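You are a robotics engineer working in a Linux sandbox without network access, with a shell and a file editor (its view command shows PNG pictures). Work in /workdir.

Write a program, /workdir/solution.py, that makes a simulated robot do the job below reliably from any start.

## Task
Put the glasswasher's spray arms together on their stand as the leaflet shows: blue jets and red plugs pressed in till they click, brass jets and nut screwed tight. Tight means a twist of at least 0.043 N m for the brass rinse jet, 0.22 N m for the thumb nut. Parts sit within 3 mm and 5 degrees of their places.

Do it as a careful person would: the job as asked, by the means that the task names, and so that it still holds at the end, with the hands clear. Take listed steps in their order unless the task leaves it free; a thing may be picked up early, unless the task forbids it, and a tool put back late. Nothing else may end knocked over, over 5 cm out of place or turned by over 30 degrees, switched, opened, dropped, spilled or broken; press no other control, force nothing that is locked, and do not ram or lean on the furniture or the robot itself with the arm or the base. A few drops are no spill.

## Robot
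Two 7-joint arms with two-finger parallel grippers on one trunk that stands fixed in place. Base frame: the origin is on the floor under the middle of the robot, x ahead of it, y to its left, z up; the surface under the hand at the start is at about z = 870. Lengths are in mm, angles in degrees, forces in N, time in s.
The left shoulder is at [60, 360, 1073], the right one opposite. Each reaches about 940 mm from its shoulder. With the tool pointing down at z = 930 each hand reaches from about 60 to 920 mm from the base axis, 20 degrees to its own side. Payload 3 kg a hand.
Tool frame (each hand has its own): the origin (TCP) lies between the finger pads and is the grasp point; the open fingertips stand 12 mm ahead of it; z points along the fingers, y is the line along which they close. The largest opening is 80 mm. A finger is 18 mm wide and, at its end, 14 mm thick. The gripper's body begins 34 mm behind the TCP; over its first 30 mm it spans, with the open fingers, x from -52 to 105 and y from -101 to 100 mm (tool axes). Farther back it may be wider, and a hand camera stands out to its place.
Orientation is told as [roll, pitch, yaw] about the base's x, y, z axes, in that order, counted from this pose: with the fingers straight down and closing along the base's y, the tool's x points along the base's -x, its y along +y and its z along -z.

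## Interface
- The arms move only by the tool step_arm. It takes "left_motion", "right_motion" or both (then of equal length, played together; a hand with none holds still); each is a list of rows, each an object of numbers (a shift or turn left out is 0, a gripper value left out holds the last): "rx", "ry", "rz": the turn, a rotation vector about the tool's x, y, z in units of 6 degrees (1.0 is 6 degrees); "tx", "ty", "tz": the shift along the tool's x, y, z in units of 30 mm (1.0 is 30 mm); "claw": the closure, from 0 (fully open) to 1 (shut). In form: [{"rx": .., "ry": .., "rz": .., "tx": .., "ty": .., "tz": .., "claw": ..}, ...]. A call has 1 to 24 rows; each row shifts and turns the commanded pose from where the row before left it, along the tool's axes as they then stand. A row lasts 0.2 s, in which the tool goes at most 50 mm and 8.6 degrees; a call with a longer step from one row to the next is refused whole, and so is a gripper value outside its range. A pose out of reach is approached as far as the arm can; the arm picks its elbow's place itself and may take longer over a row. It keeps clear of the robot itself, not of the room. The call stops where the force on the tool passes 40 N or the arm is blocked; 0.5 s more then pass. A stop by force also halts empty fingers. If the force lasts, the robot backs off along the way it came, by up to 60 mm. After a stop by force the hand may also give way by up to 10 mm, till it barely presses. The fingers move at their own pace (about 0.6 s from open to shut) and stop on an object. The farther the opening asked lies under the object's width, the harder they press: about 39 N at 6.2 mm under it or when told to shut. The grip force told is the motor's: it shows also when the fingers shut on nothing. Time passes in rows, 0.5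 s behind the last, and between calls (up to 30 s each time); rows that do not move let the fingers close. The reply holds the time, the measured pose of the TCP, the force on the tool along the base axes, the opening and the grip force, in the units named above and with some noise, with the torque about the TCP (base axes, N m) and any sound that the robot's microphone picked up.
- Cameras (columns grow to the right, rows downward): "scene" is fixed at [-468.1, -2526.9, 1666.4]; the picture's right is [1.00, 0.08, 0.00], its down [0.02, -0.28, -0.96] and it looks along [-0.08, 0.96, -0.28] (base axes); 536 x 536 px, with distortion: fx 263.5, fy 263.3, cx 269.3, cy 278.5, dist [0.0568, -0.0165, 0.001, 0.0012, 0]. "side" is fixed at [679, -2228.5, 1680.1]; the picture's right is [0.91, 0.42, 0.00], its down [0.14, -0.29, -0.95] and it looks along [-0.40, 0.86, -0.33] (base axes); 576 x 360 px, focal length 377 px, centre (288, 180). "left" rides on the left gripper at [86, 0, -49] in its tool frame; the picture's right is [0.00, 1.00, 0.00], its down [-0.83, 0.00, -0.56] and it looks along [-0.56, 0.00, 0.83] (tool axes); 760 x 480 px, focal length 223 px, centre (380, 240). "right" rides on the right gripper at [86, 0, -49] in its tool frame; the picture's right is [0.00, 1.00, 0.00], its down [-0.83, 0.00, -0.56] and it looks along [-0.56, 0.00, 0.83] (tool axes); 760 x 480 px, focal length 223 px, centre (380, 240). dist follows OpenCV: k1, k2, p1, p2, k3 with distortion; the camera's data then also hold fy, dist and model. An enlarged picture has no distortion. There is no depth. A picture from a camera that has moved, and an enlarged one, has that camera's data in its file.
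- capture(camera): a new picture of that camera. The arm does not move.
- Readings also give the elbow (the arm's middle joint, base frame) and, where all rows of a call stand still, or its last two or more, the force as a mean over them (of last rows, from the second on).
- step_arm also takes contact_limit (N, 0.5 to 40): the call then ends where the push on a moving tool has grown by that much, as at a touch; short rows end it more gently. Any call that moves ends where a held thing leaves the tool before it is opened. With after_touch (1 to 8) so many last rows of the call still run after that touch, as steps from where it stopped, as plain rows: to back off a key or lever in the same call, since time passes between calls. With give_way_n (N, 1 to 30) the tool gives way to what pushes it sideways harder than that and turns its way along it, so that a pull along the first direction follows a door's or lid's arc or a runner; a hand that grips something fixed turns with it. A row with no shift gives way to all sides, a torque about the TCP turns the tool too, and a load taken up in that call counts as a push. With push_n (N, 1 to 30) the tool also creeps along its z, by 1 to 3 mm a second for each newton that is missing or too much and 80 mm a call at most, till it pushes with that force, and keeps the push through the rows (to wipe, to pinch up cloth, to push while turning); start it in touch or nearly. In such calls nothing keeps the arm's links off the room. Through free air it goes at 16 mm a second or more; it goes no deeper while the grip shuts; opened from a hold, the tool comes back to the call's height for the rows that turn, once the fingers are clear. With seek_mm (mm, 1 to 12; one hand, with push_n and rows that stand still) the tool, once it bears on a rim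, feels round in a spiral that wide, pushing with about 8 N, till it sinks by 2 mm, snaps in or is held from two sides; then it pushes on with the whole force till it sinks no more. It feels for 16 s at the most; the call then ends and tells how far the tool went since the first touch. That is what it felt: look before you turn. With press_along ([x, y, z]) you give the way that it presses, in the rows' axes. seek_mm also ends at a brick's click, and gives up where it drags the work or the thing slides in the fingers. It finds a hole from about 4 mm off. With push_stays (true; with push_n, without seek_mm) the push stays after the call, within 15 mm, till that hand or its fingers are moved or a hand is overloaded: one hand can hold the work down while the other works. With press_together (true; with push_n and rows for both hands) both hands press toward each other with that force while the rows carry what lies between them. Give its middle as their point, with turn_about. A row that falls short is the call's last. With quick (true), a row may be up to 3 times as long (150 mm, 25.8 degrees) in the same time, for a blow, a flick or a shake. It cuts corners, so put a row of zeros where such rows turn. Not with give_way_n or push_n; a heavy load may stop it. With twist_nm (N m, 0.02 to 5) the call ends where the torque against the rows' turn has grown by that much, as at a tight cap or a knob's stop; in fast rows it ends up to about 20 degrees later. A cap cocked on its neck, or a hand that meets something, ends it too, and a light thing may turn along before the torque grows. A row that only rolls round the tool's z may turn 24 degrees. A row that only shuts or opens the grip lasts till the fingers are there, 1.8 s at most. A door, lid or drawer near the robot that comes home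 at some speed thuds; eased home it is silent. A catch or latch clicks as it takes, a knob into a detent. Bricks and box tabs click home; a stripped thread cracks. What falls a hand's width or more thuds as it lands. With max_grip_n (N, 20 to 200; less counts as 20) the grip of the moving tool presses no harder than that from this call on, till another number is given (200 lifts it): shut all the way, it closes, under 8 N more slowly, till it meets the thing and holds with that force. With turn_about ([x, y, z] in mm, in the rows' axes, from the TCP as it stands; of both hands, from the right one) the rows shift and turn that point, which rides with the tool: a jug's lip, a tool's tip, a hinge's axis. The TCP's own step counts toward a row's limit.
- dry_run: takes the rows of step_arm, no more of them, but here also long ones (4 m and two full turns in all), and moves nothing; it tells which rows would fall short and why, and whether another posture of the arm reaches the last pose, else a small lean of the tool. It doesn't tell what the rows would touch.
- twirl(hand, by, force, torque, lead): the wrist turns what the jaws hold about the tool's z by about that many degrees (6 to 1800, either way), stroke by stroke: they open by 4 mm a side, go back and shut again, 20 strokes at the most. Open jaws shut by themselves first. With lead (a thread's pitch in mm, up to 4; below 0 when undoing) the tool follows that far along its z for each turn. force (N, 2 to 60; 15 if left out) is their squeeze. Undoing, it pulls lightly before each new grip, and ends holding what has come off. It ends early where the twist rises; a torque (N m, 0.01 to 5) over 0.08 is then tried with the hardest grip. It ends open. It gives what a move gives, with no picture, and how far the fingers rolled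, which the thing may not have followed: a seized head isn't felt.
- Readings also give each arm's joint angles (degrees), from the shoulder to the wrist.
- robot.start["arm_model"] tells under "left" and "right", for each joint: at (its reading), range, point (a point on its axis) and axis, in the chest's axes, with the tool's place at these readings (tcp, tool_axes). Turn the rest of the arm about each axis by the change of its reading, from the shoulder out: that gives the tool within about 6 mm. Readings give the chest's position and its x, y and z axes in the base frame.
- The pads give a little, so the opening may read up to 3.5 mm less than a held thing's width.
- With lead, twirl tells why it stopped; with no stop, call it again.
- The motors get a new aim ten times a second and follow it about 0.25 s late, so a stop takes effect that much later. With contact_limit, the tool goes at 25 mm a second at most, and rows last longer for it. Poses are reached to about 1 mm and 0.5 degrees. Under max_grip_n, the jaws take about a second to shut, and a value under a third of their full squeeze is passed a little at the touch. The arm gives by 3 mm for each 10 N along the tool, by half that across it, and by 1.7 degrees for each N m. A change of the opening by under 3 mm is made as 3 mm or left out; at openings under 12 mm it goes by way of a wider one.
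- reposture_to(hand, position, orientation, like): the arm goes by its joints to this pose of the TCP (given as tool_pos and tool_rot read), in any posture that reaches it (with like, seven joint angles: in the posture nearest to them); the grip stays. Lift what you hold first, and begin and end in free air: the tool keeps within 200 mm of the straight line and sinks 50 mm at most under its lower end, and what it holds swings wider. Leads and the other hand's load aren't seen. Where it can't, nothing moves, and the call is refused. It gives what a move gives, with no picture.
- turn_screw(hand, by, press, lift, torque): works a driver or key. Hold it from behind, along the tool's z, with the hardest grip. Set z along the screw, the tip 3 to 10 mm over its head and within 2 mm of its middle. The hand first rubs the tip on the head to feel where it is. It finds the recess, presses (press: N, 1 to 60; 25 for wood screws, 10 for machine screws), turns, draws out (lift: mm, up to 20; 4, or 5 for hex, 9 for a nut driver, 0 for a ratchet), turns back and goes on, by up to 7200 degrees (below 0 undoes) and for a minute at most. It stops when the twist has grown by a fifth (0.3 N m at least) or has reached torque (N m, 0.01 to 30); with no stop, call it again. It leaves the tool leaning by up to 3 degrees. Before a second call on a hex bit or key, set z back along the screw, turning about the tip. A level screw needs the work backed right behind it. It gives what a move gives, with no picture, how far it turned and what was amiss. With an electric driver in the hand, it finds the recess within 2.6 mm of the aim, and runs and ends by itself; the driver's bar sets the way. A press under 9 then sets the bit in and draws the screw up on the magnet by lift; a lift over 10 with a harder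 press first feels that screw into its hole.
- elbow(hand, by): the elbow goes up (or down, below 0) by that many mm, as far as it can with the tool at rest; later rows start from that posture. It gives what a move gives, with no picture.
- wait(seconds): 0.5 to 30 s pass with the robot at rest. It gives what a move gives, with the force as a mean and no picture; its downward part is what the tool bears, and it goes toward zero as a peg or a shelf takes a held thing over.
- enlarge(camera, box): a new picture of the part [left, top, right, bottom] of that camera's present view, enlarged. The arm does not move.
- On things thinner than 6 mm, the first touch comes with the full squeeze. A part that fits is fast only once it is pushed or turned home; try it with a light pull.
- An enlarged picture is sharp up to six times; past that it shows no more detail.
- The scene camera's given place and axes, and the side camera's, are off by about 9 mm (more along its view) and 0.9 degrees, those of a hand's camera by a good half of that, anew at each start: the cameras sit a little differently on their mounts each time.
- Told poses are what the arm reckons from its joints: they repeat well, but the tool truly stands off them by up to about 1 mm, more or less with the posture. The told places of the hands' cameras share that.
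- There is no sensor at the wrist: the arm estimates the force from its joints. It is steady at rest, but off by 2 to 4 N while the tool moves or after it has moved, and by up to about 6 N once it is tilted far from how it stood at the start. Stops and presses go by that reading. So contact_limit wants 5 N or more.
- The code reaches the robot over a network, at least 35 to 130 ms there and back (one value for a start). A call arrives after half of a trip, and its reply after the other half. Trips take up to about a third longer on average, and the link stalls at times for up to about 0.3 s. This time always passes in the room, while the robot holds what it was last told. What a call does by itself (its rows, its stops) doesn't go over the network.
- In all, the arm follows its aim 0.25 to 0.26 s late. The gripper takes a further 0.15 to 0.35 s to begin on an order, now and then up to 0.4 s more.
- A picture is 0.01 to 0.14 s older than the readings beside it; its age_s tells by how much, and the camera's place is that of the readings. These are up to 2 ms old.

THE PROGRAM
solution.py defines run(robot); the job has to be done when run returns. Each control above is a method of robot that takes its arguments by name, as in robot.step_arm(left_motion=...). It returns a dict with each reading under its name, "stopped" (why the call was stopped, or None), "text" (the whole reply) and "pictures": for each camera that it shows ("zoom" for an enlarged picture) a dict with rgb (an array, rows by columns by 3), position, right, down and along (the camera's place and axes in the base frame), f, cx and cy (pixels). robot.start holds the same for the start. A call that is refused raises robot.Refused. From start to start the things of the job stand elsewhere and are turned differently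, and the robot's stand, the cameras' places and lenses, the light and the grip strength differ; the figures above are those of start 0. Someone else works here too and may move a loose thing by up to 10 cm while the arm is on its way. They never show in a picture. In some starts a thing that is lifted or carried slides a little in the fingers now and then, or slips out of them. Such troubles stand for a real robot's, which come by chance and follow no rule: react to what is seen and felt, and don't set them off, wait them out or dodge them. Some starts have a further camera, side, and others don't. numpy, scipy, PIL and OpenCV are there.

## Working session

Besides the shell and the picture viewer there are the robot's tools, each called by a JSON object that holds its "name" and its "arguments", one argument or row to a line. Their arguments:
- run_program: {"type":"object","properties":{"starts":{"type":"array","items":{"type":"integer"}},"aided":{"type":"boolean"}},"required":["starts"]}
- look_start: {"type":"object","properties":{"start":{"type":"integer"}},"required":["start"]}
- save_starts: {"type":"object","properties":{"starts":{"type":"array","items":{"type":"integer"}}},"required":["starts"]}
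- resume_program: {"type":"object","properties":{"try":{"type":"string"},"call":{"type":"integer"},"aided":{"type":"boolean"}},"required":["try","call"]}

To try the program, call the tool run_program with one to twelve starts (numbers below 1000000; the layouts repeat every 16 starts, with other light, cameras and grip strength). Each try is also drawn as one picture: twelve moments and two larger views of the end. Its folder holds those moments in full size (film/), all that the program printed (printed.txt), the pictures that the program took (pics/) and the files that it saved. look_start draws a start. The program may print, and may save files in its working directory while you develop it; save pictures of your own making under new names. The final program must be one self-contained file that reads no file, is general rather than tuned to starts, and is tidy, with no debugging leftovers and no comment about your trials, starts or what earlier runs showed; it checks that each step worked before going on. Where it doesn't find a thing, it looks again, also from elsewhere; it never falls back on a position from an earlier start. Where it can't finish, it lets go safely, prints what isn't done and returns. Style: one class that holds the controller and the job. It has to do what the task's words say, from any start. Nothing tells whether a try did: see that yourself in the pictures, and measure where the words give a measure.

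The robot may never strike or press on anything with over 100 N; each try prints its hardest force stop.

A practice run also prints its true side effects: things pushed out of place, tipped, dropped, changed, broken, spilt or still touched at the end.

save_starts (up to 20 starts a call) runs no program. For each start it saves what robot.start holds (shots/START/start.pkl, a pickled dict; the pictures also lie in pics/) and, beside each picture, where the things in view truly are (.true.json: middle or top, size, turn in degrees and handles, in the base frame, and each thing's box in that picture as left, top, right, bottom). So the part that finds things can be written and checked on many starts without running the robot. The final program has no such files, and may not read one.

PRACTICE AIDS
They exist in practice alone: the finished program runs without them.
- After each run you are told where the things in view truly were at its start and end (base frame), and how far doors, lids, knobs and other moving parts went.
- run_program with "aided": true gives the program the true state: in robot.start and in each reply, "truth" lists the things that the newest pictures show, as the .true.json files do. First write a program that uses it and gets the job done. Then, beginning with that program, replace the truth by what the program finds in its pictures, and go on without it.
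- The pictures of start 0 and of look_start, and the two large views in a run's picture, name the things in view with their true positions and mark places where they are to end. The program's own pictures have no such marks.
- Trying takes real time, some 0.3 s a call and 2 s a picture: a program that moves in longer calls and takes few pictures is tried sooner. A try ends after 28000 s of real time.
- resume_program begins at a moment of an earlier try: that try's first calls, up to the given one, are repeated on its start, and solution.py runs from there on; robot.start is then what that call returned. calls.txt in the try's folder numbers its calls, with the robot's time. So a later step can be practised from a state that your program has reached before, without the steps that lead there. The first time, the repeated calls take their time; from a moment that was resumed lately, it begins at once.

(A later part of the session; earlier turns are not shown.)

```bash
cd /workdir; cat src/c_control.py
```

```text
# ---------------------------------------------------------------- the job

VIEWPOINTS = (20, 215, 0), (-170, 200, 0), (20, 330, -90), (-30, 60, 50), (-20, 0, -90)
HOVER = 45
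EYE_HEIGHT = 60
RELEASE = 8
DETOUR = 10
PATIENCE = 10
PAD_GIVE = 1.2
WORK_HEADING = 90
MAP_CORNER, MAP_SHAPE = np.array([0, -800]), (1600, 1250)
LINK_UNDERSIDE = np.array([(0, 0, -52)] + [(40 * np.cos(a), 40 * np.sin(a), -36) for a in np.arange(8) * np.pi / 4])


def height(relief, points):
    return sample(relief, points[..., :2] - MAP_CORNER)


def headroom(relief, points):
    return (points[..., 2] - height(relief, points)).min(-1)


def stamp_blocks(relief, blocks, origin):
    for x0, x1, y0, y1, top in blocks:
        (c0, r0), (c1, r1) = np.rint(np.maximum(origin[:2] + [[x0, y0], [x1, y1]] - MAP_CORNER, 0)).astype(int)
        relief[r0:r1 + 1, c0:c1 + 1] = np.maximum(relief[r0:r1 + 1, c0:c1 + 1], origin[2] + top)


def stamp_points(relief, points):
    column, row = np.clip(np.rint(points[:, :2] - MAP_CORNER), 0, np.array(MAP_SHAPE[::-1]) - 1).astype(int).T
    np.maximum.at(relief, (row, column), points[:, 2].astype(np.float32))


def spread_jaws(points, opening):
    """The hand's points in the tool's axes at these openings."""
    return points[:, :3] + points[:, 3:] * [0, 0.5, 0] * np.asarray(opening)[..., None, None]


def motion_rows(frames):
    """The rows of step_arm that lead from each frame to the next."""
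    steps = inv(frames[:-1]) @ frames[1:]
    values = np.c_[steps[:, :3, 3] / 30, Rotation.from_matrix(steps[:, :3, :3]).as_rotvec(degrees=True) / 6]
    return [dict(zip(('tx', 'ty', 'tz', 'rx', 'ry', 'rz'), row)) for row in values.tolist()]


def side_of(y):
    return 'left' if y > 0 else 'right'


def cheapest(plans):
    return min((plan for plan in plans if plan and plan.cost < np.inf), key=lambda plan: plan.cost, default=None)


def centre_of(part):
    solid = part.kind.lathes[0]
    return position(part) + part.frame[:3, 2] * (solid.top + solid.bottom) / 2


def purchase(part, poses):
    """How well the pads would cover a part's band from these poses: 0 to 1."""
    low, high = part.kind.band
    band = position(part) + span(low, high, (high - low) / 10)[:, None] * part.frame[:3, 2]
    x, _, z = np.moveaxis(carry(inv(tool_frame(poses)), band), -1, 0)
    inside = np.min([PAD_HALF_WIDTH - abs(x), z - PAD_TOP, PAD_TIP - z], 0)
    return np.minimum(np.clip(inside / min(2.5, (high - low) / 4), 0, 1).mean(-1) * max((high - low) / 13, 1), 1)


def upright_pitch(held):
    """The pitch of the hand at which the part that it holds stands upright."""
    return np.degrees(np.arctan2(held.frame[0, 2], -held.frame[2, 2]))


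def gripped(grip):
    """The part as a grip will hold it, centred and squared by the jaws."""
    part = changed(grip.part, frame=inv(tool_frame(grip.pose)) @ grip.part.frame)
    axis, centre = part.frame[:3, 2], centre_of(part)
    turn = np.degrees(np.cross(axis, unit(axis * ([0, 1, 0] if abs(axis[1]) > 0.7 else [1, 0, 1]))))
    flip = 180 * (part.kind.stances is EITHER_END_UP and axis[2] > 0)
    frame = rigid(*centre * [1, 0, 1], ry=flip) @ rigid(0, 0, 0, *turn) @ rigid(*-centre) @ part.frame
    return changed(part, model=part.kind, frame=frame, hand=grip.hand, width=grip.width, square=grip.square,
                   socket=None, misses=0)


class Job:
    """Controls the robot and does the job. A step that goes wrong raises RuntimeError."""

    def __init__(self, robot):
        self.robot = robot
        self.readings = dict(robot.start)
        self.yaws = {hand: robot.start[hand + '_tool_rot'][2] for hand in SIDES}
        self.mounts = {hand: CAMERA_MOUNT for hand in SIDES}  # how the cameras sit on the hands
        self.offsets = {hand: np.zeros(3) for hand in SIDES}  # what brings the two arms' readings together
        self.whites = {hand: np.median(robot.start['pictures'][hand]['rgb'], (0, 1)) * 0.6 for hand in SIDES}
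        self.bench = self.stand = self.leaflet = self.map = None
        self.calibrated = self.finished = False
        self.parts = []  # on the bench or on the stand
        self.held = None  # the part in the jaws
        self.pending = None  # the part that is in its place, but not yet found to be home
        self.lifted = []  # the kinds of the parts that have been picked up, and so may have fallen
        self.done = []  # the kinds of the parts that are home
        self.dead_ends = []  # poses at which something went wrong
        self.phantoms = []  # places at which a closer look showed no part

    # ------------------------------------------------------------ controls and readings

    def command(self, name, **arguments):
        try:
            reply = getattr(self.robot, name)(**arguments)
        except self.robot.Refused as refusal:
            raise RuntimeError(f'{name} was refused: {refusal}') from refusal
        self.readings.update(reply)
        return reply

    def pose(self, hand):
        _, pitch, yaw = self.readings[hand + '_tool_rot']
        return np.r_[self.readings[hand + '_tool_pos'] + self.offsets[hand], pitch,
                     self.yaws[hand] + wrap(yaw - self.yaws[hand])]

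    def tool(self, hand):
        return tool_frame(self.pose(hand)) @ rigid(rx=-self.readings[hand + '_tool_rot'][0])

    def camera(self, hand):
        return self.tool(hand) @ self.mounts[hand]

    def opening(self, hand):
        return self.readings[hand + '_gripper_width']

    def joints(self, hand):
        return self.readings[hand + '_joint angles']

    def set_jaws(self, hand, opening):
        self.command('step_arm', **{hand + '_motion': [{'claw': float(np.clip(1 - opening / FULL_OPENING, 0, 1))}]})

    def glide(self, hand, *stops, step=40.0, **limits):
        """Move in straight lines through the stops. Gives the last reply, which may tell of a stop."""
        poses = [self.pose(hand)]
        for stop in stops:
            change = stop - poses[-1]
            count = int(max(norm(change[:3]) / step, norm(change[3:]) / 8)) + 1
            poses += list(np.linspace(poses[-1], stop, count + 1)[1:])
        last = norm((poses[-1] - poses[-2])[:3])
        if last > 8:
            poses.insert(-1, poses[-1] + (poses[-2] - poses[-1]) * 3 / last)
        rows = motion_rows(np.array([self.tool(hand), *tool_frame(poses[1:])]))
        for first in range(0, len(rows), 24):
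            reply = self.command('step_arm', **{hand + '_motion': rows[first:first + 24]}, **limits)
            yaws = np.array(poses[first:first + 25])[:, 4]
            self.yaws[hand] = yaws[abs(wrap(yaws - self.readings[hand + '_tool_rot'][2])).argmin()]
            if reply['stopped']:
                break
        return reply

    def move(self, hand, *stops, **options):
        """Glide, and make sure that the hand got there."""
        stopped = self.glide(hand, *stops, **options)['stopped']
        if stopped or norm(self.pose(hand) - stops[-1]) > 4:
            self.dead_ends.append(stops[-1])
            raise RuntimeError(f'the {hand} hand did not get through: {stopped or "out of reach"}')

    # ------------------------------------------------------------ the height map

    def furniture(self):
        """The heights of what loose parts may rest on."""
        relief = np.full(MAP_SHAPE, self.bench[2] + TABLE_TOP, np.float32)
        stamp_blocks(relief, BOARD, self.stand)
        stamp_points(relief, STAND.surface + self.stand)
        return relief

    def chart(self, target=None):
        """Draw up the heights of everything but the part to be gripped, with margins of three widths."""
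        relief = self.furniture()
        ground = cv2.erode(relief, np.ones((3, 3)))
        tops = ground.copy()
        stamp_blocks(relief, PINS, self.stand)
        stamp_blocks(relief, KEEP_OUT, self.bench)
        low, high = self.leaflet.model.blocks[0]
        stamp_points(relief, carry(self.leaflet.frame, grid([0], span(low[1], high[1], 0.7),
                                                            span(0, high[2], 1.3)).T))
        for part in self.parts:
            points = part.model.surface
            if part is target:
                points = points[norm(points[:, :2], axis=1) > part.kind.radius + 0.5]
            for heights in (relief, tops)[:1 + part.fitted]:
                stamp_points(heights, carry(part.frame, points))
        close, near, wide = (cv2.dilate(relief, np.ones((size, size))) for size in (3, 11, 29))
        self.map = Record(ground=ground, tops=tops, close=close, near=near, wide=wide)

    def finger_room(self, poses, opening):
        return headroom(self.map.close, carry(tool_frame(poses), spread_jaws(FINGERS, opening))) - 0.7

    def hand_room(self, poses, opening):
        return headroom(self.map.near, carry(tool_frame(poses), spread_jaws(HAND, opening))) - 3

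    def arm_room(self, hand, poses):
        """The room to the arm's limits; below zero also where the wrist or forearm would touch."""
        room, centres = posture(hand, poses)
        points = (centres[..., None, :] + LINK_UNDERSIDE).reshape(*room.shape, -1, 3)
        return np.minimum(room, 5 * (headroom(self.map.wide, points) - 3))

    def in_view(self, poses, target, hover):
        """Tell whether the camera, that much over these poses, has a free line to the target."""
        cameras = (tool_frame(poses) @ CAMERA_MOUNT)[:, :3, 3] + [0, 0, hover]
        line = target + unit(cameras - target)[:, None] * span(24, 100, 4)[:, None]
        return headroom(self.map.close, line) > 0

    def shortfall(self, poses, *openings):
        """How much higher these poses must be for the hand to touch nothing at any of the openings."""
        rooms = [self.finger_room(poses, opening) for opening in openings]
        return -np.min([*rooms, self.hand_room(poses, openings[-1])], 0)

    def rate(self, hand, poses, hover):
        """The poses with their yaw wound to suit this arm, and what speaks against each.

        That is little room for the arm, there or that much higher, reaching across, or an earlier failure.
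        """
        side = SIDES[hand]
        easy = heading(poses[:, :2] - [60, 360 * side]) - 45 * side
        poses = np.c_[poses[:, :4], easy + wrap(poses[:, 4] - easy)]
        room = np.minimum(self.arm_room(hand, poses), self.arm_room(hand, raised(poses, hover)))
        cost = (0.25 * np.maximum(30 - room, 0) + 0.01 * np.maximum(-side * poses[:, 1], 0)
                + 0.01 * abs(poses[:, 4] - easy - 30 * side) + 0.03 * abs(poses[:, 3]))
        failures = sum(norm((poses - pose) * [1, 1, 0, 2, 1], axis=1) < 25 for pose in self.dead_ends)
        return poses, np.where((room > 0) & (failures < 4), cost + 15 * failures, np.inf)

    # ------------------------------------------------------------ paths

    def path(self, hand, stops, relief):
        """Poses that take the wrist straight from stop to stop and the hand over the relief, or None."""
        poses = [stops[0]]
        for ends in map(np.array, zip(stops, stops[1:])):
            change, axes = ends[1] - ends[0], tool_frame(ends)[:, :3, 2]
            count = 4 * (int(max(norm(change[:2]) / 36, norm(change[3:]) / 7.5)) + 1) + 1
            leg = np.linspace(*ends, count)
            leg[:, :2] += 207 * (tool_frame(leg)[:, :3, 2] - np.linspace(*axes, count))[:, :2]
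            poses += list(leg[1:])
        poses = np.array(poses)
        points = [spread_jaws(np.vstack([FINGERS[::3], HAND]), self.opening(hand))]
        if self.held and self.held.hand == hand:
            points.append(carry(self.held.frame, thin(self.held.model.surface, 600)))
        links = (posture(hand, poses)[1][:, :, None] + LINK_UNDERSIDE).reshape(len(poses), -1, 3)
        needed = poses[:, 2] - np.minimum(headroom(relief, carry(tool_frame(poses), np.vstack(points))) - 14,
                                          headroom(self.map.wide, links) - 3)
        needed[[0, -1]] = np.maximum(needed[[0, -1]], poses[[0, -1], 2])
        levels = np.array([needed[max(i - 3, 0):i + 4].max() for i in range(0, len(poses), 4)])
        for _ in range(300):
            levels[1:-1] = np.maximum(levels[1:-1], (levels[:-2] + levels[2:]) / 2)
        poses = np.c_[poses[::4, :2], levels, poses[::4, 3:]]
        if levels.max() > self.bench[2] + 380 or self.arm_room(hand, poses).min() < min(
                self.arm_room(hand, stops[0]), 0) - 8:
            return None
        return np.array([poses[0], *poses, poses[-1], stops[-1]])

    def find_path(self, hand, goal):
        """The direct path or a detour nearer the shoulder that the arm can follow, with a wide berth if possible."""
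        def drawn_in(pose):
            inward = unit([60, 360 * SIDES[hand]] - pose[:2])
            return pose + np.r_[90 * inward, 0, 0, 0]

        start = self.pose(hand)
        upright = (drawn_in(start) + drawn_in(goal)) / 2 * [1, 1, 1, 0, 1]
        detours = ([], [upright], [drawn_in(start)], [drawn_in(goal)], [drawn_in(start), drawn_in(goal)],
                   [drawn_in(start), upright, drawn_in(goal)])
        for relief, detour in product((self.map.wide, self.map.near), detours):
            path = self.path(hand, [start, *detour, goal], relief)
            if path is not None:
                rows = motion_rows(np.array([self.tool(hand), *tool_frame(thin(path[1:], 24))]))
                if not any('fall short' in key for key in self.command('dry_run', **{hand + '_motion': rows})):
                    return path
        return None

    def rest_pose(self, hand):
        return np.array([380, 430 * SIDES[hand], self.bench[2] + 290, 0, 0])

    def travel(self, hand, goal):
        """Take a hand to a pose over the bench, with the other one out of the way."""
        for other in SIDES:
            if other != hand:
                self.rest(other)
        path = self.find_path(hand, goal)
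        if path is None and abs(self.joints(hand)[2]) + abs(self.joints(hand)[4]) > 90:
            self.unwind(hand)
            path = self.find_path(hand, goal)
        if path is None:
            self.dead_ends.append(goal)
            raise RuntimeError(f'no free path for the {hand} hand')
        self.move(hand, *path)
        if abs(self.joints(hand)[2]) > 40:
            self.command('elbow', hand=hand, by=200)

    def rest(self, hand):
        """Park a hand beside the work, with its arm in a plain posture."""
        goal = self.rest_pose(hand)
        if norm(self.pose(hand) - goal) > 10:
            path = self.find_path(hand, goal)
            if path is None or self.glide(hand, *path)['stopped'] or abs(self.joints(hand)[2]) > 50:
                self.unwind(hand)

    def unwind(self, hand):
        """Rise clear of the work and go by the joints to the rest pose, in the posture of the start."""
        goal = self.rest_pose(hand)
        self.glide(hand, raised(self.pose(hand), max(goal[2] - 40 - self.pose(hand)[2], 0)))
        self.command('reposture_to', hand=hand, position=goal[:3].tolist(), orientation=[0, 0, 0],
                     like=list(self.robot.start[hand + '_joint angles']))
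        self.yaws[hand] = 0
```

```bash
cd /workdir; cat src/d_look.py src/e_survey.py
```

```text
    # ------------------------------------------------------------ taking pictures

    def view(self, hand, picture):
        """A picture made ready for fitting, with the frames of the room and the tool in its camera's axes.

        The jets and plugs that are home lose their colour, so that they are not taken for loose ones.
        """
        rgb = picture['rgb'].astype(np.float32)
        hsv = cv2.cvtColor(cv2.GaussianBlur(rgb + 1, (0, 0), 1) / np.float32(self.whites[hand]), cv2.COLOR_RGB2HSV)
        hsv[..., 0] = (hsv[..., 0] + 30) % 360
        view = Record(hand=hand, told=self.tool(hand), room=inv(self.camera(hand)), tool=inv(self.mounts[hand]),
                      opening=self.opening(hand), focal=picture['f'],
                      centre=np.array([picture['cx'], picture['cy']]) - 0.5,
                      soft=cv2.GaussianBlur(16 * np.sqrt(rgb), (0, 0), 0.8), hsv=hsv, fields={}, masks={})
        for part in self.parts:
            for head in part.model.lathes[len(part.kind.lathes):]:
                points = carry(view.room @ part.frame, head.rims[:, :3] * [1.1, 1.1, 1] + head.at)
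                if points[:, 2].min() > 10:
                    cv2.fillConvexPoly(hsv, cv2.convexHull(project(view, points).astype(np.int32)), (0, 0, 1))
        return view

    def photograph(self, hand, *regions):
        """An enlarged view that just takes in the regions, each a centre and its reach along x, y and z."""
        corners = np.vstack([centre + grid(*[(-1, 1)] * 3).T * reach for centre, reach in regions])
        whole = self.robot.start['pictures'][hand]
        size = np.array(whole['rgb'].shape[1::-1])
        lens = Record(focal=whole['f'], centre=np.array([whole['cx'], whole['cy']]))
        pixels = np.clip(project(lens, carry(inv(self.camera(hand)), corners)), 0, size)
        half = np.clip((np.ptp(pixels, axis=0) / size).max(), 1 / 6, 1) * size / 2
        centre = np.clip((pixels.min(0) + pixels.max(0)) / 2, half, size - half)
        box = np.rint(np.r_[centre - half, centre + half]).astype(int).tolist()
        return self.view(hand, self.command('enlarge', camera=hand, box=box)['pictures']['zoom'])

    def scenery(self, view, *left_out):
        """What may hide things in a view, as bodies in the camera's axes."""
        things = [part for part in self.parts if not any(part is other for other in left_out)]
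        if self.stand is not None and not any(other is STAND for other in left_out):
            things.append(body(STAND, rigid(*self.stand)))
        bodies = [body(jaws(view.opening)[0], view.tool)] + [body(t.model, view.room @ t.frame) for t in things]
        if self.held and self.held.hand == view.hand and not any(other is self.held for other in left_out):
            bodies.append(body(self.held.model, view.tool @ self.held.frame))
        return bodies

    # ------------------------------------------------------------ finding the stand and calibrating

    def sight_stand(self, view):
        return sighting(view, STAND, lambda at: view.room @ rigid(*at), self.scenery(view, STAND))

    def spot_stand(self, view, level):
        """Seek the stand's blue foot anywhere in a view. Gives the quality of the match and the place."""
        seen = self.sight_stand(view)
        places = grid(span(350, 950, 5), span(-500, 500, 5), [level])
        foot = circles([(55, 17), (40, 17)], 25)[:, :3]
        share = sample(colour_mask(view, STAND), project(view, carry(seen.place(places), foot))).mean(1)
        guess = places[:, share >= share.max() - 0.05].mean(1)
        guess = best_of(seen, guess, guess[:, None] + grid(around(24, 2), around(24, 2), [0]), 3)
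        place = fit([seen], guess, (5, 5, 0.05))
        return share.max() * quality(seen, place), place

    def find_stand(self):
        """Find the stand roughly, in the pictures of the start or else from other directions."""
        level = 870 - TABLE_TOP
        views = [self.view(hand, self.robot.start['pictures'][hand]) for hand in SIDES]
        for turn in (25, -50, 0):
            score, place = max((self.spot_stand(view, level) for view in views), key=lambda found: found[0])
            if score > 0.15:
                self.bench, self.stand = place, place
                self.leaflet = self.leaflet_at(185, 0, -330, 420)
                return
            for hand in SIDES:
                self.move(hand, self.pose(hand) + [-40, 0, 20, 0, turn * SIDES[hand]])
            views = [self.view(hand, self.command('capture', camera=hand)['pictures'][hand]) for hand in SIDES]
        raise RuntimeError('the stand is not to be seen')

    def calibrate(self):
        """Find how the cameras sit on the hands, from the finger pads and two views each of the stand."""
        pads, stands, sheets = [], [], []
        for hand, side in SIDES.items():
            self.set_jaws(hand, FULL_OPENING)
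            for stop in ([-40, 70 * side, 195, -28, -35 * side], [-40, 200 * side, 250, 0, 10 * side]):
                self.travel(hand, np.r_[self.stand, 0, 0] + stop)
                stands.append(self.photograph(hand, (self.stand + [0, 0, 10], (72, 72, 12)),
                                              (self.stand + [0, 0, 125], (12, 12, 12))))
                if stop[3]:
                    sheets.append(self.photograph(hand, (self.stand + [270, 0, 70], (30, 330, 70))))
            pads.append(self.photograph(hand, (self.pose(hand)[:3], (15, 62, 15))))
        self.solve_mounts(pads, stands)
        for view in sheets:
            view.room = inv(view.told @ self.mounts[view.hand])
        self.measure_leaflet(sheets)

    def solve_mounts(self, pads, stands):
        """Fit both mounts, the stand's place and a small error in each told pose to the views."""
        mount = {'left': slice(0, 6), 'right': slice(6, 12)}
        guess = np.r_[np.zeros(12), self.stand, np.zeros(3 + 3 * len(stands))]
        spread = np.r_[[4, 4, 4, 0.6, 0.6, 0.6] * 2, 20, 20, 0.5, [0.7] * 3, [0.3] * 3 * len(stands)]

        def mount_of(hand, values):
            return CAMERA_MOUNT @ rigid(*values[mount[hand]])

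        def pad_sighting(view):
            return sighting(view, jaws(FULL_OPENING)[1], lambda v: inv(mount_of(view.hand, v)), [])

        def stand_sighting(view, error):
            def place(v):
                told = rigid(*(SIDES[view.hand] * v[15:18] - v[error:error + 3])) @ view.told
                return inv(told @ mount_of(view.hand, v)) @ rigid(*v[12:15])

            return sighting(view, STAND, place, self.scenery(view, STAND))

        def search(seen, values, first, offsets, tolerance):
            trials = np.tile(values[:, None], offsets.shape[1])
            trials[first:first + 3] += offsets
            return best_of(seen, values, trials, tolerance)

        values, sightings = guess, []
        for view in pads:
            sightings.append(pad_sighting(view))
            values = search(sightings[-1], values, mount[view.hand].start, grid(*[around(12, 1)] * 3), 0.7)
        for error, view in zip(range(18, len(guess), 3), stands):
            sightings.append(stand_sighting(view, error))
            values = search(sightings[-1], values, error, grid(around(18, 1.5), around(18, 1.5), around(8, 2)), 1.5)
        values = fit(sightings, guess, spread, values, windows=(7, 7, 5, 3.5, 2.5))
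        if min(quality(seen, values) for seen in sightings) < 0.25:
            raise RuntimeError('the cameras could not be calibrated')
        self.mounts = {hand: mount_of(hand, values) for hand in SIDES}
        self.offsets = {hand: side * values[15:18] for hand, side in SIDES.items()}
        self.bench = self.stand = values[12:15]

    def leaflet_at(self, foot, turn, right, left):
        frame = rigid(*self.bench) @ rigid(foot, 0, TABLE_TOP, rz=turn) @ rigid(ry=LEAFLET_LEAN)
        length = LEAFLET_HEIGHT / np.cos(np.radians(LEAFLET_LEAN))
        return body(model(blocks=[((0, right, 0), (3, left, length))]), frame)

    def measure_leaflet(self, views):
        """Find the leaning plane on which two views show the same print, and the sheet's right edge."""
        greys = [view.soft.mean(2) for view in views]

        def prints(foot, turn, across, up):
            points = carry(self.leaflet_at(foot, turn, 0, 0).frame, grid([0], across, up).T)
            return [sample(grey, project(view, carry(view.room, points))).reshape(len(across), -1)
                    for view, grey in zip(views, greys)]

        def match(foot, turn):
            a, b = (patch - cv2.blur(patch, (5, 5)) for patch in prints(foot, turn, across, span(12, 125, 3)))
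            return (2 * a * b).sum(1) / (a * a + b * b + 10).sum(1)

        across = span(-330, 330, 3)
        foot, turn = max(grid(span(170, 290, 2), around(4, 1)).T, key=lambda trial: match(*trial).mean())
        gain = np.r_[0, np.cumsum(match(foot, turn) - 0.25)]
        right, left = np.unravel_index(np.triu(gain - gain[:, None]).argmax(), (len(gain),) * 2)
        if left - right > 80:
            border = across[right] + span(-12, 40, 0.5)
            brightness = prints(foot, turn, border, span(12, 40, 1))[-1].mean(1)
            self.leaflet = self.leaflet_at(foot - 2, turn, border[(brightness[6:] - brightness[:-6]).argmax()] + 1, 420)
        self.chart()

    # ------------------------------------------------------------ finding the loose parts

    def on_bench(self, points):
        """Tell which points lie over the part of the bench that is free to work on."""
        return (abs(points - self.bench - [-45, -20, 40]) < [295, 460, 100]).all(-1)

    def likely_places(self, view, kind):
        """Points just over the board at which a view may show a part of this kind."""
        pixels = grid(np.arange(0, view.hsv.shape[1], 4), np.arange(0, view.hsv.shape[0], 4)).T
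        points = back_project(view, pixels, self.bench[2] + max(np.mean(kind.band), 8))
        inside = self.on_bench(points)
        if not inside.any():
            return []
        pixels, points = pixels[inside], points[inside]
        scale = scale_at(view, rigid(*np.median(points, 0)))
        if kind.vivid:
            mask = colour_mask(view, kind).astype(np.float32)
            inner, outer = (cv2.GaussianBlur(mask, (0, 0), size * kind.radius * scale) for size in (0.5, 1.2))
            scores = 2 * sample(inner - outer, pixels)
        else:
            frames = view.room @ rigid(*(points - [0, 0, np.mean(kind.band)]).T)
            scores = agreement(view, crown(kind, 40, slice(1)), frames, 1.5 * scale) - 0.15
        places = []
        while scores.max() > 0.3 and len(places) < kind.count + 4:
            places.append(points[scores.argmax()])
            scores[norm(points - places[-1], axis=1) < 1.4 * kind.radius] = 0
        return places

    def resting_places(self, view, kind, point):
        """Where a part that shows at this point may rest: on the furniture, or nearer by on a mounted arm."""
        rise = np.array([0, 0, max(np.mean(kind.band), 7 * kind.vivid)])
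        places, pixel = [point + self.drop(view, point[None] - rise)], project(view, carry(view.room, point[None]))
        for arm in ARMS if kind.vivid else ():
            place = back_project(view, pixel, self.stand[2] + arm.seat + arm.lathes[1].top + rise[2])[0]
            if arm in self.done and place[2] - height(self.map.near, place) < rise[2] + 9:
                places.append(place)
        return places

    def ground(self, points):
        """The heights of what may bear these points. The mounted arms count only for what is up there."""
        return height(self.map.tops if points[..., 2].mean() > self.bench[2] + 55 else self.map.ground, points)

    def drop(self, view, points):
        """The shortest shift along the line of sight that rests the points on what is under them."""
        steps = around(45, 0.25)
        shifts = steps[:, None] * unit(points.mean(0) - inv(view.room)[:3, 3])
        gaps = (points[:, 2] + shifts[:, 2:] - self.ground(points + shifts[:, None])).min(1)
        lands = (gaps[:-1] >= 0) & (gaps[1:] < 0)
        return shifts[np.argmin(abs(steps[:-1]) + 100 * (gaps[:-1] > 1) + 1000 * ~lands)] * lands.any()

    def plausibility(self, part):
        """How likely a part is to rest like this where it is."""
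        ground = self.ground(middle(part) + (part.kind.radius + 4) * grid(*[(-1, 0, 1)] * 2, [0]).T)
        if askew(part):
            return 0.85 if np.ptp(ground) > 3 else 0.65
        if part.kind.stem and tilt(part.frame) < 45:
            return 1.2 if ground[4] > self.bench[2] + 5 else 0.6
        return 0.8 if tilt(part.frame) > 135 else 1

    def locate(self, view, kind, point, others, reach, *hunches):
        """The stance and place in which a part of this kind, with its middle near the point, fits a view best."""
        def refined(guess):
            lean = 15 if askew(guess) else 0.05
            nudges = grid(around(2.5, 0.5), around(2.5, 0.5), [0], around(lean, 7), around(lean, 7), [0])
            part = refit(view, view.room, guess, others, (3, 3, 4, lean, lean, 15), nudges, 0.5)
            return changed(part, score=likeness(view, part, others) * self.plausibility(part))

        guesses = [guess for stances in kind.stances for guess in first_guesses(view, kind, stances, point, reach)]
        best = surest(map(refined, [*guesses, *hunches]))
        if kind in ARMS and kind in self.lifted:
            return surest([self.settle(view, best), propped(view, best, others)])
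        if kind.nozzle or 60 < tilt(best.frame) < 120:
            end_for_end = best.frame @ rigid(z=kind.lathes[0].top + kind.lathes[0].bottom, ry=180)
            best = surest([best, refined(changed(best, model=kind, frame=end_for_end))])
        return self.settle(view, best)

    def settle(self, view, part):
        """Shift a part along the line of sight till it hangs in a holder by its head, or else rests on something."""
        for shape in (head_of(part.kind), part.kind)[int(tilt(part.frame) > 5):]:
            points = carry(part.frame, thin(shape.surface, 1500))
            if not askew(part) and points[:, 2].min() < self.bench[2] + 55:
                points = np.array([[*middle(part)[:2], points[:, 2].min()]])
            frame = rigid(*self.drop(view, points)) @ part.frame
            if abs(frame[2, 3] - self.bench[2] - HOLDER_TOP) < 1.5:
                break
        return changed(part, model=shape, frame=frame)

    def spot_parts(self, view):
        """All that looks like a loose part in a view."""
        others = self.scenery(view, *self.loose()) + [body(self.leaflet.model, view.room @ self.leaflet.frame)]
        found = []
        for kind in LEAFLET_ORDER:
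            for point in self.likely_places(view, kind) if self.to_find(kind) else []:
                part = surest(self.locate(view, kind, place, others, 0.65 * kind.radius if kind.vivid else 3)
                              for place in self.resting_places(view, kind, point)
                              if in_sight(view, carry(view.room, place[None]), others)[0])
                if part and self.on_bench(middle(part)):
                    doubts = sum(norm(middle(part) - place) < 10 for place in self.phantoms)
                    found.append(changed(part, score=part.score * 0.7 ** doubts))
        return found

    def loose(self, kind=None):
        return [part for part in self.parts if not part.fitted and (kind is None or part.kind is kind)]

    def mounted(self, kind):
        return next(part for part in self.parts if part.fitted and part.kind is kind)

    def to_find(self, kind):
        """How many parts of this kind should lie loose on the bench."""
        return kind.count - self.done.count(kind) - sum(bool(part) and part.kind is kind
                                                        for part in (self.held, self.pending))

    def replace(self, old, *new):
        self.parts = [part for part in self.parts if part is not old] + list(new)
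        self.chart()

    def keep_best(self, found):
        """Of the finds, keep the best ones that there are parts for and that do not overlap."""
        def clash(a, b):
            return any(norm((middle(b) + b.frame[:3, 0] * solid.at[0] - middle(a)) * [1, 1, 0.5])
                       < 0.75 * (a.kind.radius + solid.radius) for solid in b.model.lathes)

        self.parts = [part for part in self.parts if part.fitted]
        for part in sorted(found, key=lambda part: -part.score / part.kind.least - (part.kind in ARMS)):
            if (part.score > part.kind.least and len(self.loose(part.kind)) < self.to_find(part.kind)
                    and not any(clash(part, other) or clash(other, part) for other in self.parts)):
                self.parts.append(part)
        self.chart()

    def scan(self, hand):
        """Take stock of the bench under a hand. What was known of it ranks under what it shows now."""
        under = rigid(*self.camera(hand)[:2, 3], self.bench[2] + 8, rz=self.pose(hand)[4])
        found = []
        for centre in carry(under, grid((30, 240), (-120, 120), [0]).T):
            view = self.photograph(hand, (centre, (125, 125, 0)))
            others = self.scenery(view, *self.loose())
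            for part in self.loose():
                if in_sight(view, carry(view.room, middle(part)[None]), others)[0]:
                    part.score = min(part.score, 1.2 * part.kind.least)
            found += self.spot_parts(view)
        self.keep_best(self.loose() + found)

    def survey(self, kinds, hands=tuple(SIDES)):
        """Scan the bench, from one viewpoint after another, till all parts of these kinds are found."""
        for x, y, yaw in VIEWPOINTS:
            for hand in hands:
                goal = np.r_[self.bench + [x, y * SIDES[hand], 262], 0, yaw * SIDES[hand]]
                if self.arm_room(hand, goal) > 0:
                    self.travel(hand, goal)
                    self.scan(hand)
                if all(len(self.loose(kind)) == self.to_find(kind) for kind in kinds):
                    return
        self.phantoms.clear()
```

```bash
cd /workdir; cat src/f_plan.py src/g_close.py
```

```text
    # ------------------------------------------------------------ planning grips and where to let go

    def grips(self, part, hands):
        """The ways to take hold of a part. The square ones hold it by its round face."""
        axis, solid = part.frame[:3, 2], part.kind.lathes[0]
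        ahead = heading(axis if abs(axis[2]) < 0.995 else part.frame[:3, 0])
        yaw, pitch, along, gap = grid(ahead + np.arange(0, 360, 10), span(-25, 55, 5), around(10.5, 1.5), (5, 2.2))
        skew = np.arcsin(np.minimum(abs(rigid(rz=yaw)[:, :3, 1] @ axis), 1))
        square = skew < np.radians(11)
        keep = np.isin(along, (-3, 0, 3)) | square & (abs(axis[2]) < 0.8)
        yaw, pitch, along, gap, skew, square = (values[keep] for values in (yaw, pitch, along, gap, skew, square))
        r, z = abs(solid.profile - [0, (solid.top + solid.bottom) / 2]).T
        opening = 2 * (np.outer(np.cos(skew), r) + np.outer(np.sin(skew), z)).max(1) + 2 * gap
        width = np.where(skew > np.pi / 4, solid.top - solid.bottom, 2 * solid.radius)
        poses = np.c_[centre_of(part) + along[:, None] * rigid(rz=yaw)[:, :3, 0], pitch, yaw]

        self.chart(part)
        if part.kind in ARMS and self.pinned(part):
            return []
        poses[:, 2] += np.maximum(self.shortfall(poses, width, opening), -10)
        lifts = np.array([0, 1, 2.5, 5, 8, 12])
        hold = np.array([purchase(part, raised(poses, lift)) for lift in lifts])
        margin = headroom(self.map.near, carry(tool_frame(poses), spread_jaws(FINGERS, opening))) + lifts[:, None]
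        costs = np.where(hold > 0.38, 12 * (1 - hold) ** 2, np.inf) + 0.5 * np.clip(2.5 - margin, 0, 4)
        poses[:, 2] += lifts[costs.argmin(0)]
        cost = (costs.min(0) + np.interp(np.degrees(skew), (0, 10, 45, 90), (0, 3.5, 9, 2.5)) + 1.5 * (gap < 5)
                + 0.1 * abs(along) + np.where(self.in_view(poses, middle(part), HOVER), 0, np.inf))
        index, found = np.flatnonzero(cost < np.inf), []
        for hand in hands if len(index) else ():
            found += [Record(part=part, hand=hand, pose=pose, width=width[i], opening=opening[i], square=square[i],
                             cost=cost[i] + drawback)
                      for i, pose, drawback in zip(index, *self.rate(hand, poses[index], HOVER)) if drawback < np.inf]
        return found

    def pinned(self, part):
        """Tell whether a loose arm reaches under the mounted one, which it would hook if it were lifted."""
        points = carry(part.frame, part.model.surface)
        return (height(self.map.tops, points) > np.maximum(points[:, 2] + 25, self.stand[2] + 50)).any()

    def seat(self, kind, socket):
        """The frame of a part that is home, on the spindle or in the socket that far along its arm."""
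        return (self.mounted(kind.arm).frame if socket else rigid(*self.stand)) @ rigid(socket, 0, kind.seat)

    def free_sockets(self, kind):
        """The sockets that may be filled next, or else 0 for the spindle.

        The wide arm is filled from the hub outward. The narrow one would tip unless it is kept in balance.
        """
        if kind.arm not in self.done:
            return [0]
        filled, sides = self.mounted(kind.arm).filled, (1, -1)
        if kind.arm is NARROW_ARM:
            inner, outer = kind.radii
            sides = np.sign(filled[:1]) if filled else sides
            rows = [np.multiply((inner, -outer, outer, -inner), side) for side in sides]
        else:
            rows = [np.multiply(kind.radii, side) for side in sides]
        return [socket for row in rows for socket in row[~np.isin(row, filled)][:1]]

    def lowered(self, held, points, pitch, yaws):
        """The poses that put a held part's origin on the points, raised where the hand needs it, and by how much."""
        poses = np.c_[np.broadcast_to(points, (len(yaws), 3)), np.full(len(yaws), pitch), yaws]
        poses[:, :3] -= rotate(tool_frame(poses), position(held)[None])[:, 0]
        lack = np.maximum(self.shortfall(poses, held.width, held.width + RELEASE), 0)
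        poses[:, 2] += lack
        return poses, lack

    def placing(self, held, leeway=0):
        """The best way to set a held part upright on its seat, or None."""
        kind, pitch, slack, found = held.kind, upright_pitch(held), held.kind.slack + leeway, []
        stance = tool_frame([0, 0, 0, pitch, 0])
        overhang = carry(stance, position(held)[None])[0, 2] - carry(stance, FINGERS[:, :3])[:, 2].min()
        if abs(pitch) > 60 or not held.square or overhang > kind.proud + slack:
            return None
        turns = np.arange(0, 360, 10)
        yaws = turns + WORK_HEADING - heading((stance @ held.frame)[:3, 0])
        for socket in self.free_sockets(kind):
            poses, lack = self.lowered(held, self.seat(kind, socket)[:3, 3] + [0, 0, kind.proud - 1], pitch, yaws)
            poses, cost = self.rate(held.hand, poses, HOVER)
            cost += np.where(lack < slack + 1, 3 * lack / (slack + 1), np.inf) + 0.25 * max(-40 - pitch, 0)
            if kind.arm:
                cost += 0.02 * abs(socket) + 0.3 * np.maximum(12 - self.hand_room(poses, held.width), 0)
            elif kind in ARMS:
                cost += 0.4 * abs(wrap(turns, 180))
            found.append(Record(pose=poses[cost.argmin()], lack=lack[cost.argmin()], socket=socket, cost=cost.min()))
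        return cheapest(found)

    def staging(self, held):
        """The best way to put a held part down on the free table, ready for a better grip, or None."""
        upright, by_ends = upright_pitch(held), abs(held.frame[1, 2]) > 0.7
        lying = int(by_ends or held.kind.stem > 0 or not -28 < upright < 58)
        level = 0 if by_ends else wrap(upright + 72, 180) + 18 if lying else upright
        pitch = np.clip(level, -20, 55) if lying else level
        table, surface = self.bench[2] + TABLE_TOP, thin(held.kind.surface, 200)
        stance, settled = (tool_frame([0, 0, 0, angle, 0]) @ held.frame for angle in (pitch, level))
        x, y, yaws = grid((-165, -220, -275), around(280, 70), np.arange(0, 360, 15))
        points = np.c_[self.bench[:2] + np.c_[x, y], np.full(len(x), table - rotate(stance, surface)[:, 2].min())]
        needed = np.vstack([rotate(stance, surface), circles([(25, 0), (50, 0)], 20)[:, :3]])
        free = height(self.map.wide, points[:, None] + rotate(rigid(rz=yaws), needed)).max(1) < table + 1
        poses, lack = self.lowered(held, points, pitch, yaws)
        poses, cost = self.rate(held.hand, poses, HOVER)
        cost += np.where(free & (lack < 12), np.maximum(lack - 3, 0), np.inf) + 0.2 * abs(pitch - level) - 0.01 * x
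        regrips = np.c_[points[:, :2], np.full((len(x), 2), (table + 16, 45 * lying)),
                        yaws + heading(settled[:3, 2 * lying])]
        takers = {side_of(self.seat(held.kind, socket)[1, 3] - self.stand[1] * bool(socket))
                  for socket in self.free_sockets(held.kind)}
        cost += np.min([self.rate(hand, regrips, HOVER)[1] for hand in takers], 0)
        cost += 10 * (self.hand_room(regrips, held.width) < 0)
        best = cost.argmin()
        frame = rigid(rz=yaws[best]) @ settled
        frame[:3, 3] = *points[best, :2], table - rotate(frame, surface)[:, 2].min()
        return cheapest([Record(pose=poses[best], frame=frame, cost=cost[best])])

    def choose_grip(self, parts, onwards, hands=tuple(SIDES), near=None):
        """The best grip on one of the parts, counting in what is to follow it: a placing or a staging."""
        grips = [grip for part in parts for grip in self.grips(part, hands)]
        if near is not None:
            grips = [changed(grip, cost=grip.cost + 0.15 * norm((grip.pose - near)[3:])) for grip in grips]
        self.chart()
        best = None
        for onward in onwards:
            known = {}
            for grip in sorted(grips, key=lambda grip: grip.cost):
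                cost = grip.cost + (DETOUR * (1 + grip.part.stagings) if onward == self.staging else 0)
                if best and cost + 3 > best.cost or onward == self.placing and not grip.square:
                    continue
                held = gripped(grip)
                key = grip.hand, *np.rint(np.r_[position(held) / 1.5, 8 * held.frame[:3, 2 * (held.kind not in ARMS)]])
                if key not in known:
                    known[key] = onward(held)
                if known[key]:
                    best = cheapest([best, changed(grip, cost=cost + known[key].cost, onwards=onwards)])
        return best

    def station(self, part):
        """The best hand, and its pose with the fingers straight down, for work on a part in its place."""
        poses = np.array([[*position(part) + [0, 0, PAD_TIP + part.kind.band[1]], 0, yaw] for yaw in range(0, 360, 10)])
        lack = np.maximum(-self.hand_room(raised(poses, -10), 2 * part.kind.radius), 0)
        plans = []
        for hand in SIDES:
            wound, cost = self.rate(hand, poses, HOVER)
            cost += 0.5 * lack + 8 * ~self.in_view(wound, middle(part), HOVER) + 3 * (hand != part.hand)
            plans.append(Record(hand=hand, pose=wound[cost.argmin()], cost=cost.min()))
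        return cheapest(plans)

    def swing(self, kind, turn):
        """The best hand and arc for turning a mounted arm, with the fingers astride its bar, or None."""
        if kind not in self.done:
            return None
        arm, plans, parts = self.mounted(kind), [], self.parts
        self.replace(arm)
        level, width = kind.seat + kind.blocks[0, 1, 2] + 2.5, 2 * kind.blocks[0, 1, 1]
        for angle in {turn, turn - 180 * np.sign(turn) * (abs(turn) > 60)}:
            turns = np.linspace(0, angle + kind.lag * np.sign(angle), int(abs(angle) / 4) + 2)
            for end, flip in grid((0, 180), (0, 180)).T:
                ways = rigid(rz=heading(arm.frame[:3, 0]) + end + turns)[:, :3, 0]
                poses = np.c_[self.stand + [0, 0, level] + kind.lever * ways, 0 * turns, heading(ways) + flip]
                for hand in SIDES if self.shortfall(poses, width, width + 10).max() < 0 else ():
                    wound, cost = self.rate(hand, poses, 0)
                    plans.append(Record(arm=arm, hand=hand, arc=wound, width=width, cost=cost.max() + 0.02 * abs(angle)
                                        + np.where(np.ptp(wound[:, 4]) > 180, np.inf, 0)))
        self.parts = parts
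        self.chart()
        return cheapest(plans)

    def hindrance(self, part, turn):
        """What the best grip on a loose part will cost when its time comes, with the arms about at this heading."""
        earlier, parts = LEAFLET_ORDER[:LEAFLET_ORDER.index(part.kind)], self.parts
        self.parts = [other for other in parts if other.kind not in earlier] + [
            Record(model=kind, frame=rigid(*self.stand + [0, 0, kind.seat + 14], rz=turn + drift), fitted=True)
            for kind in ARMS if kind in earlier for drift in (-4, 4)]
        cost = min((grip.cost for grip in self.grips(part, SIDES)), default=np.inf)
        self.parts = parts
        self.chart()
        return cost

    def in_the_way(self):
        """The small parts that are hard to grip with the arms on the stand, at their heading for the work."""
        return [part for part in self.loose() if part.kind not in (RING, *ARMS)
                and middle(part)[0] > self.stand[0] - 120 and self.hindrance(part, WORK_HEADING) > 10]

    # ------------------------------------------------------------ looking closely

    def look_at_loose(self, hand, part):
        """Find a loose part anew from close by."""
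        kind = part.kind
        view = self.photograph(hand, (middle(part), np.full(3, 60 if kind in ARMS else kind.radius + 8)))
        others = self.scenery(view, part)
        if kind in ARMS:
            trials = grid(around(8, 1), around(8, 1), [0], [0], [0], around(3, 1))
            found = refit(view, view.room, part, others, (3, 3, 0.5, 0.05, 0.05, 3), trials, 1)
            if kind in self.lifted:
                found = surest([found, propped(view, found, others)])
        else:
            found = changed(self.locate(view, kind, middle(part), others, 9, part), stagings=part.stagings)
        if found.score < 0.8 * kind.least:
            self.phantoms.append(middle(part))
            self.replace(part)
            raise RuntimeError(f'the {kind.name} is not where it was')
        self.replace(part, found)
        return found

    def look_at_held(self):
        """Measure how the part sits between the fingers, more widely if it has slid. Tells whether it shows."""
        held = self.held
        for margin in (6, 13, 6):
            centre = carry(self.tool(held.hand), middle(held)[None])[0]
            view = self.photograph(held.hand, (centre, np.full(3, held.kind.radius + margin)))
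            trials = grid(around(margin, 0.7), [0], around(margin, 0.7), [0], around(2 * margin + 8, 5), [0])
            found = track(view, view.tool, held, self.scenery(view, held), (3, 0.3, 3, 2, 6, 2), trials, 0.6)
            slide = norm(middle(found) - middle(held))
            if found.score > 0.3:
                held.frame = found.frame
                if slide < 3.5 and found.score > 0.45 * held.kind.vivid:
                    break
        return found.score > 0.3

    def look_at_spindle(self, view):
        """The frame of the stand as a view shows it."""
        trials = grid(around(3, 0.5), around(3, 0.5), [0], [0], [0], [0])
        found = refit(view, view.room, body(STAND, rigid(*self.stand)), self.scenery(view, STAND, self.pending),
                      (2, 2, 0.3, 0.2, 0.2, 0.01), trials, 0.7)
        if found.score < 0.2:
            raise RuntimeError('the stand is not where it was')
        return found.frame

    def fit_arm(self, view, arm, reach):
        """A mounted arm as a view shows it: spun by up to reach, and rocked on the spindle."""
        level = changed(arm, frame=rigid(*self.stand + [0, 0, arm.kind.seat], rz=heading(arm.frame[:3, 0])))
        spin, rock = grid(around(reach, 0.5), around(4, 1))
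        trials = trials_for(level, level.frame @ rigid(rz=spin) @ rigid(ry=rock))
        return track(view, view.room, level, self.scenery(view, arm), (0.7, 0.7, 0.5, 2, 2, reach), trials, 1)

    def look_at_arm(self, view, arm, reach):
        found = self.fit_arm(view, arm, reach)
        if found.score < 0.3:
            raise RuntimeError(f'the {arm.kind.name} is not as it was')
        arm.frame = found.frame

    def glance_at_arm(self):
        """The arm for the held jet, as the idle hand's camera shows it."""
        arm, idle = self.mounted(self.held.kind.arm), side_of(-SIDES[self.held.hand])
        return self.fit_arm(self.photograph(idle, (position(arm) + [0, 0, 12], (150, 150, 15))), arm, 60)

    def socket_slipped(self, before):
        """Tell whether the touch of the held jet has spun its arm away, since an earlier glance."""
        after = self.glance_at_arm()
        spin = wrap(heading(after.frame[:3, 0]) - heading(before.frame[:3, 0]))
        return min(before.score, after.score) > 0.3 and abs(np.radians(spin) * self.held.socket) > 3

    def look_at_seat(self, hand, kind, socket):
        """Take a picture of a seat. Gives the view and the seat's frame as it shows there."""
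        if socket:
            view = self.photograph(hand, (self.seat(kind, socket)[:3, 3], (32, 32, 15)),
                                   (self.seat(kind, socket / 2)[:3, 3], (14, 14, 5)))
            self.look_at_arm(view, self.mounted(kind.arm), 8)
            return view, self.seat(kind, socket)
        view = self.photograph(hand, (self.stand + [0, 0, 15], (50, 50, 0)), (self.stand + [0, 0, 120], (25, 25, 20)))
        return view, self.look_at_spindle(view) @ rigid(z=kind.seat)

    def measure_gap(self):
        """Find the part that was put in its place. Gives how far it stands over its seat."""
        part, kind = self.pending, self.pending.kind
        view, seat = self.look_at_seat(part.hand, kind, part.socket)
        guess = changed(part, frame=seat @ rigid(rz=heading(part.frame[:3, 0]) * (kind in ARMS)))
        trials = grid([0], [0], span(-1, kind.proud + kind.slack + 6, 0.3), [0], [0], around(8 * (kind in ARMS), 1))
        found = refit(view, view.room, guess, self.scenery(view, part), (0.3, 0.3, 9, 3, 3, 5), trials, 0.5)
        if found.score < (0.45 if kind.vivid else 0.22):
            raise RuntimeError(f'the {kind.name} does not show in its place')
        part.frame = found.frame
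        return (inv(seat) @ found.frame)[2, 3]

    def inspect(self):
        """Look down on the stand, and measure anew where it is and how its arms stand."""
        hand = side_of(self.stand[1])
        self.travel(hand, np.r_[self.stand + [-30, 70 * SIDES[hand], 250], 0, 0])
        view = self.photograph(hand, (self.stand + [0, 0, 70], (150, 150, 50)))
        trials = grid(around(40, 1.5), around(40, 1.5), [0], [0], [0], [0])
        found = track(view, view.room, body(STAND, rigid(*self.stand)), self.scenery(view, STAND),
                      (5, 5, 0.05, 0.01, 0.01, 0.01), trials, 2)
        if found.score > 0.3 and norm(position(found) - self.stand) > 2.5:
            self.stand = position(found)
        for kind in ARMS[::-1]:
            if kind in self.done:
                self.look_at_arm(view, self.mounted(kind), 90)
        self.chart()
```

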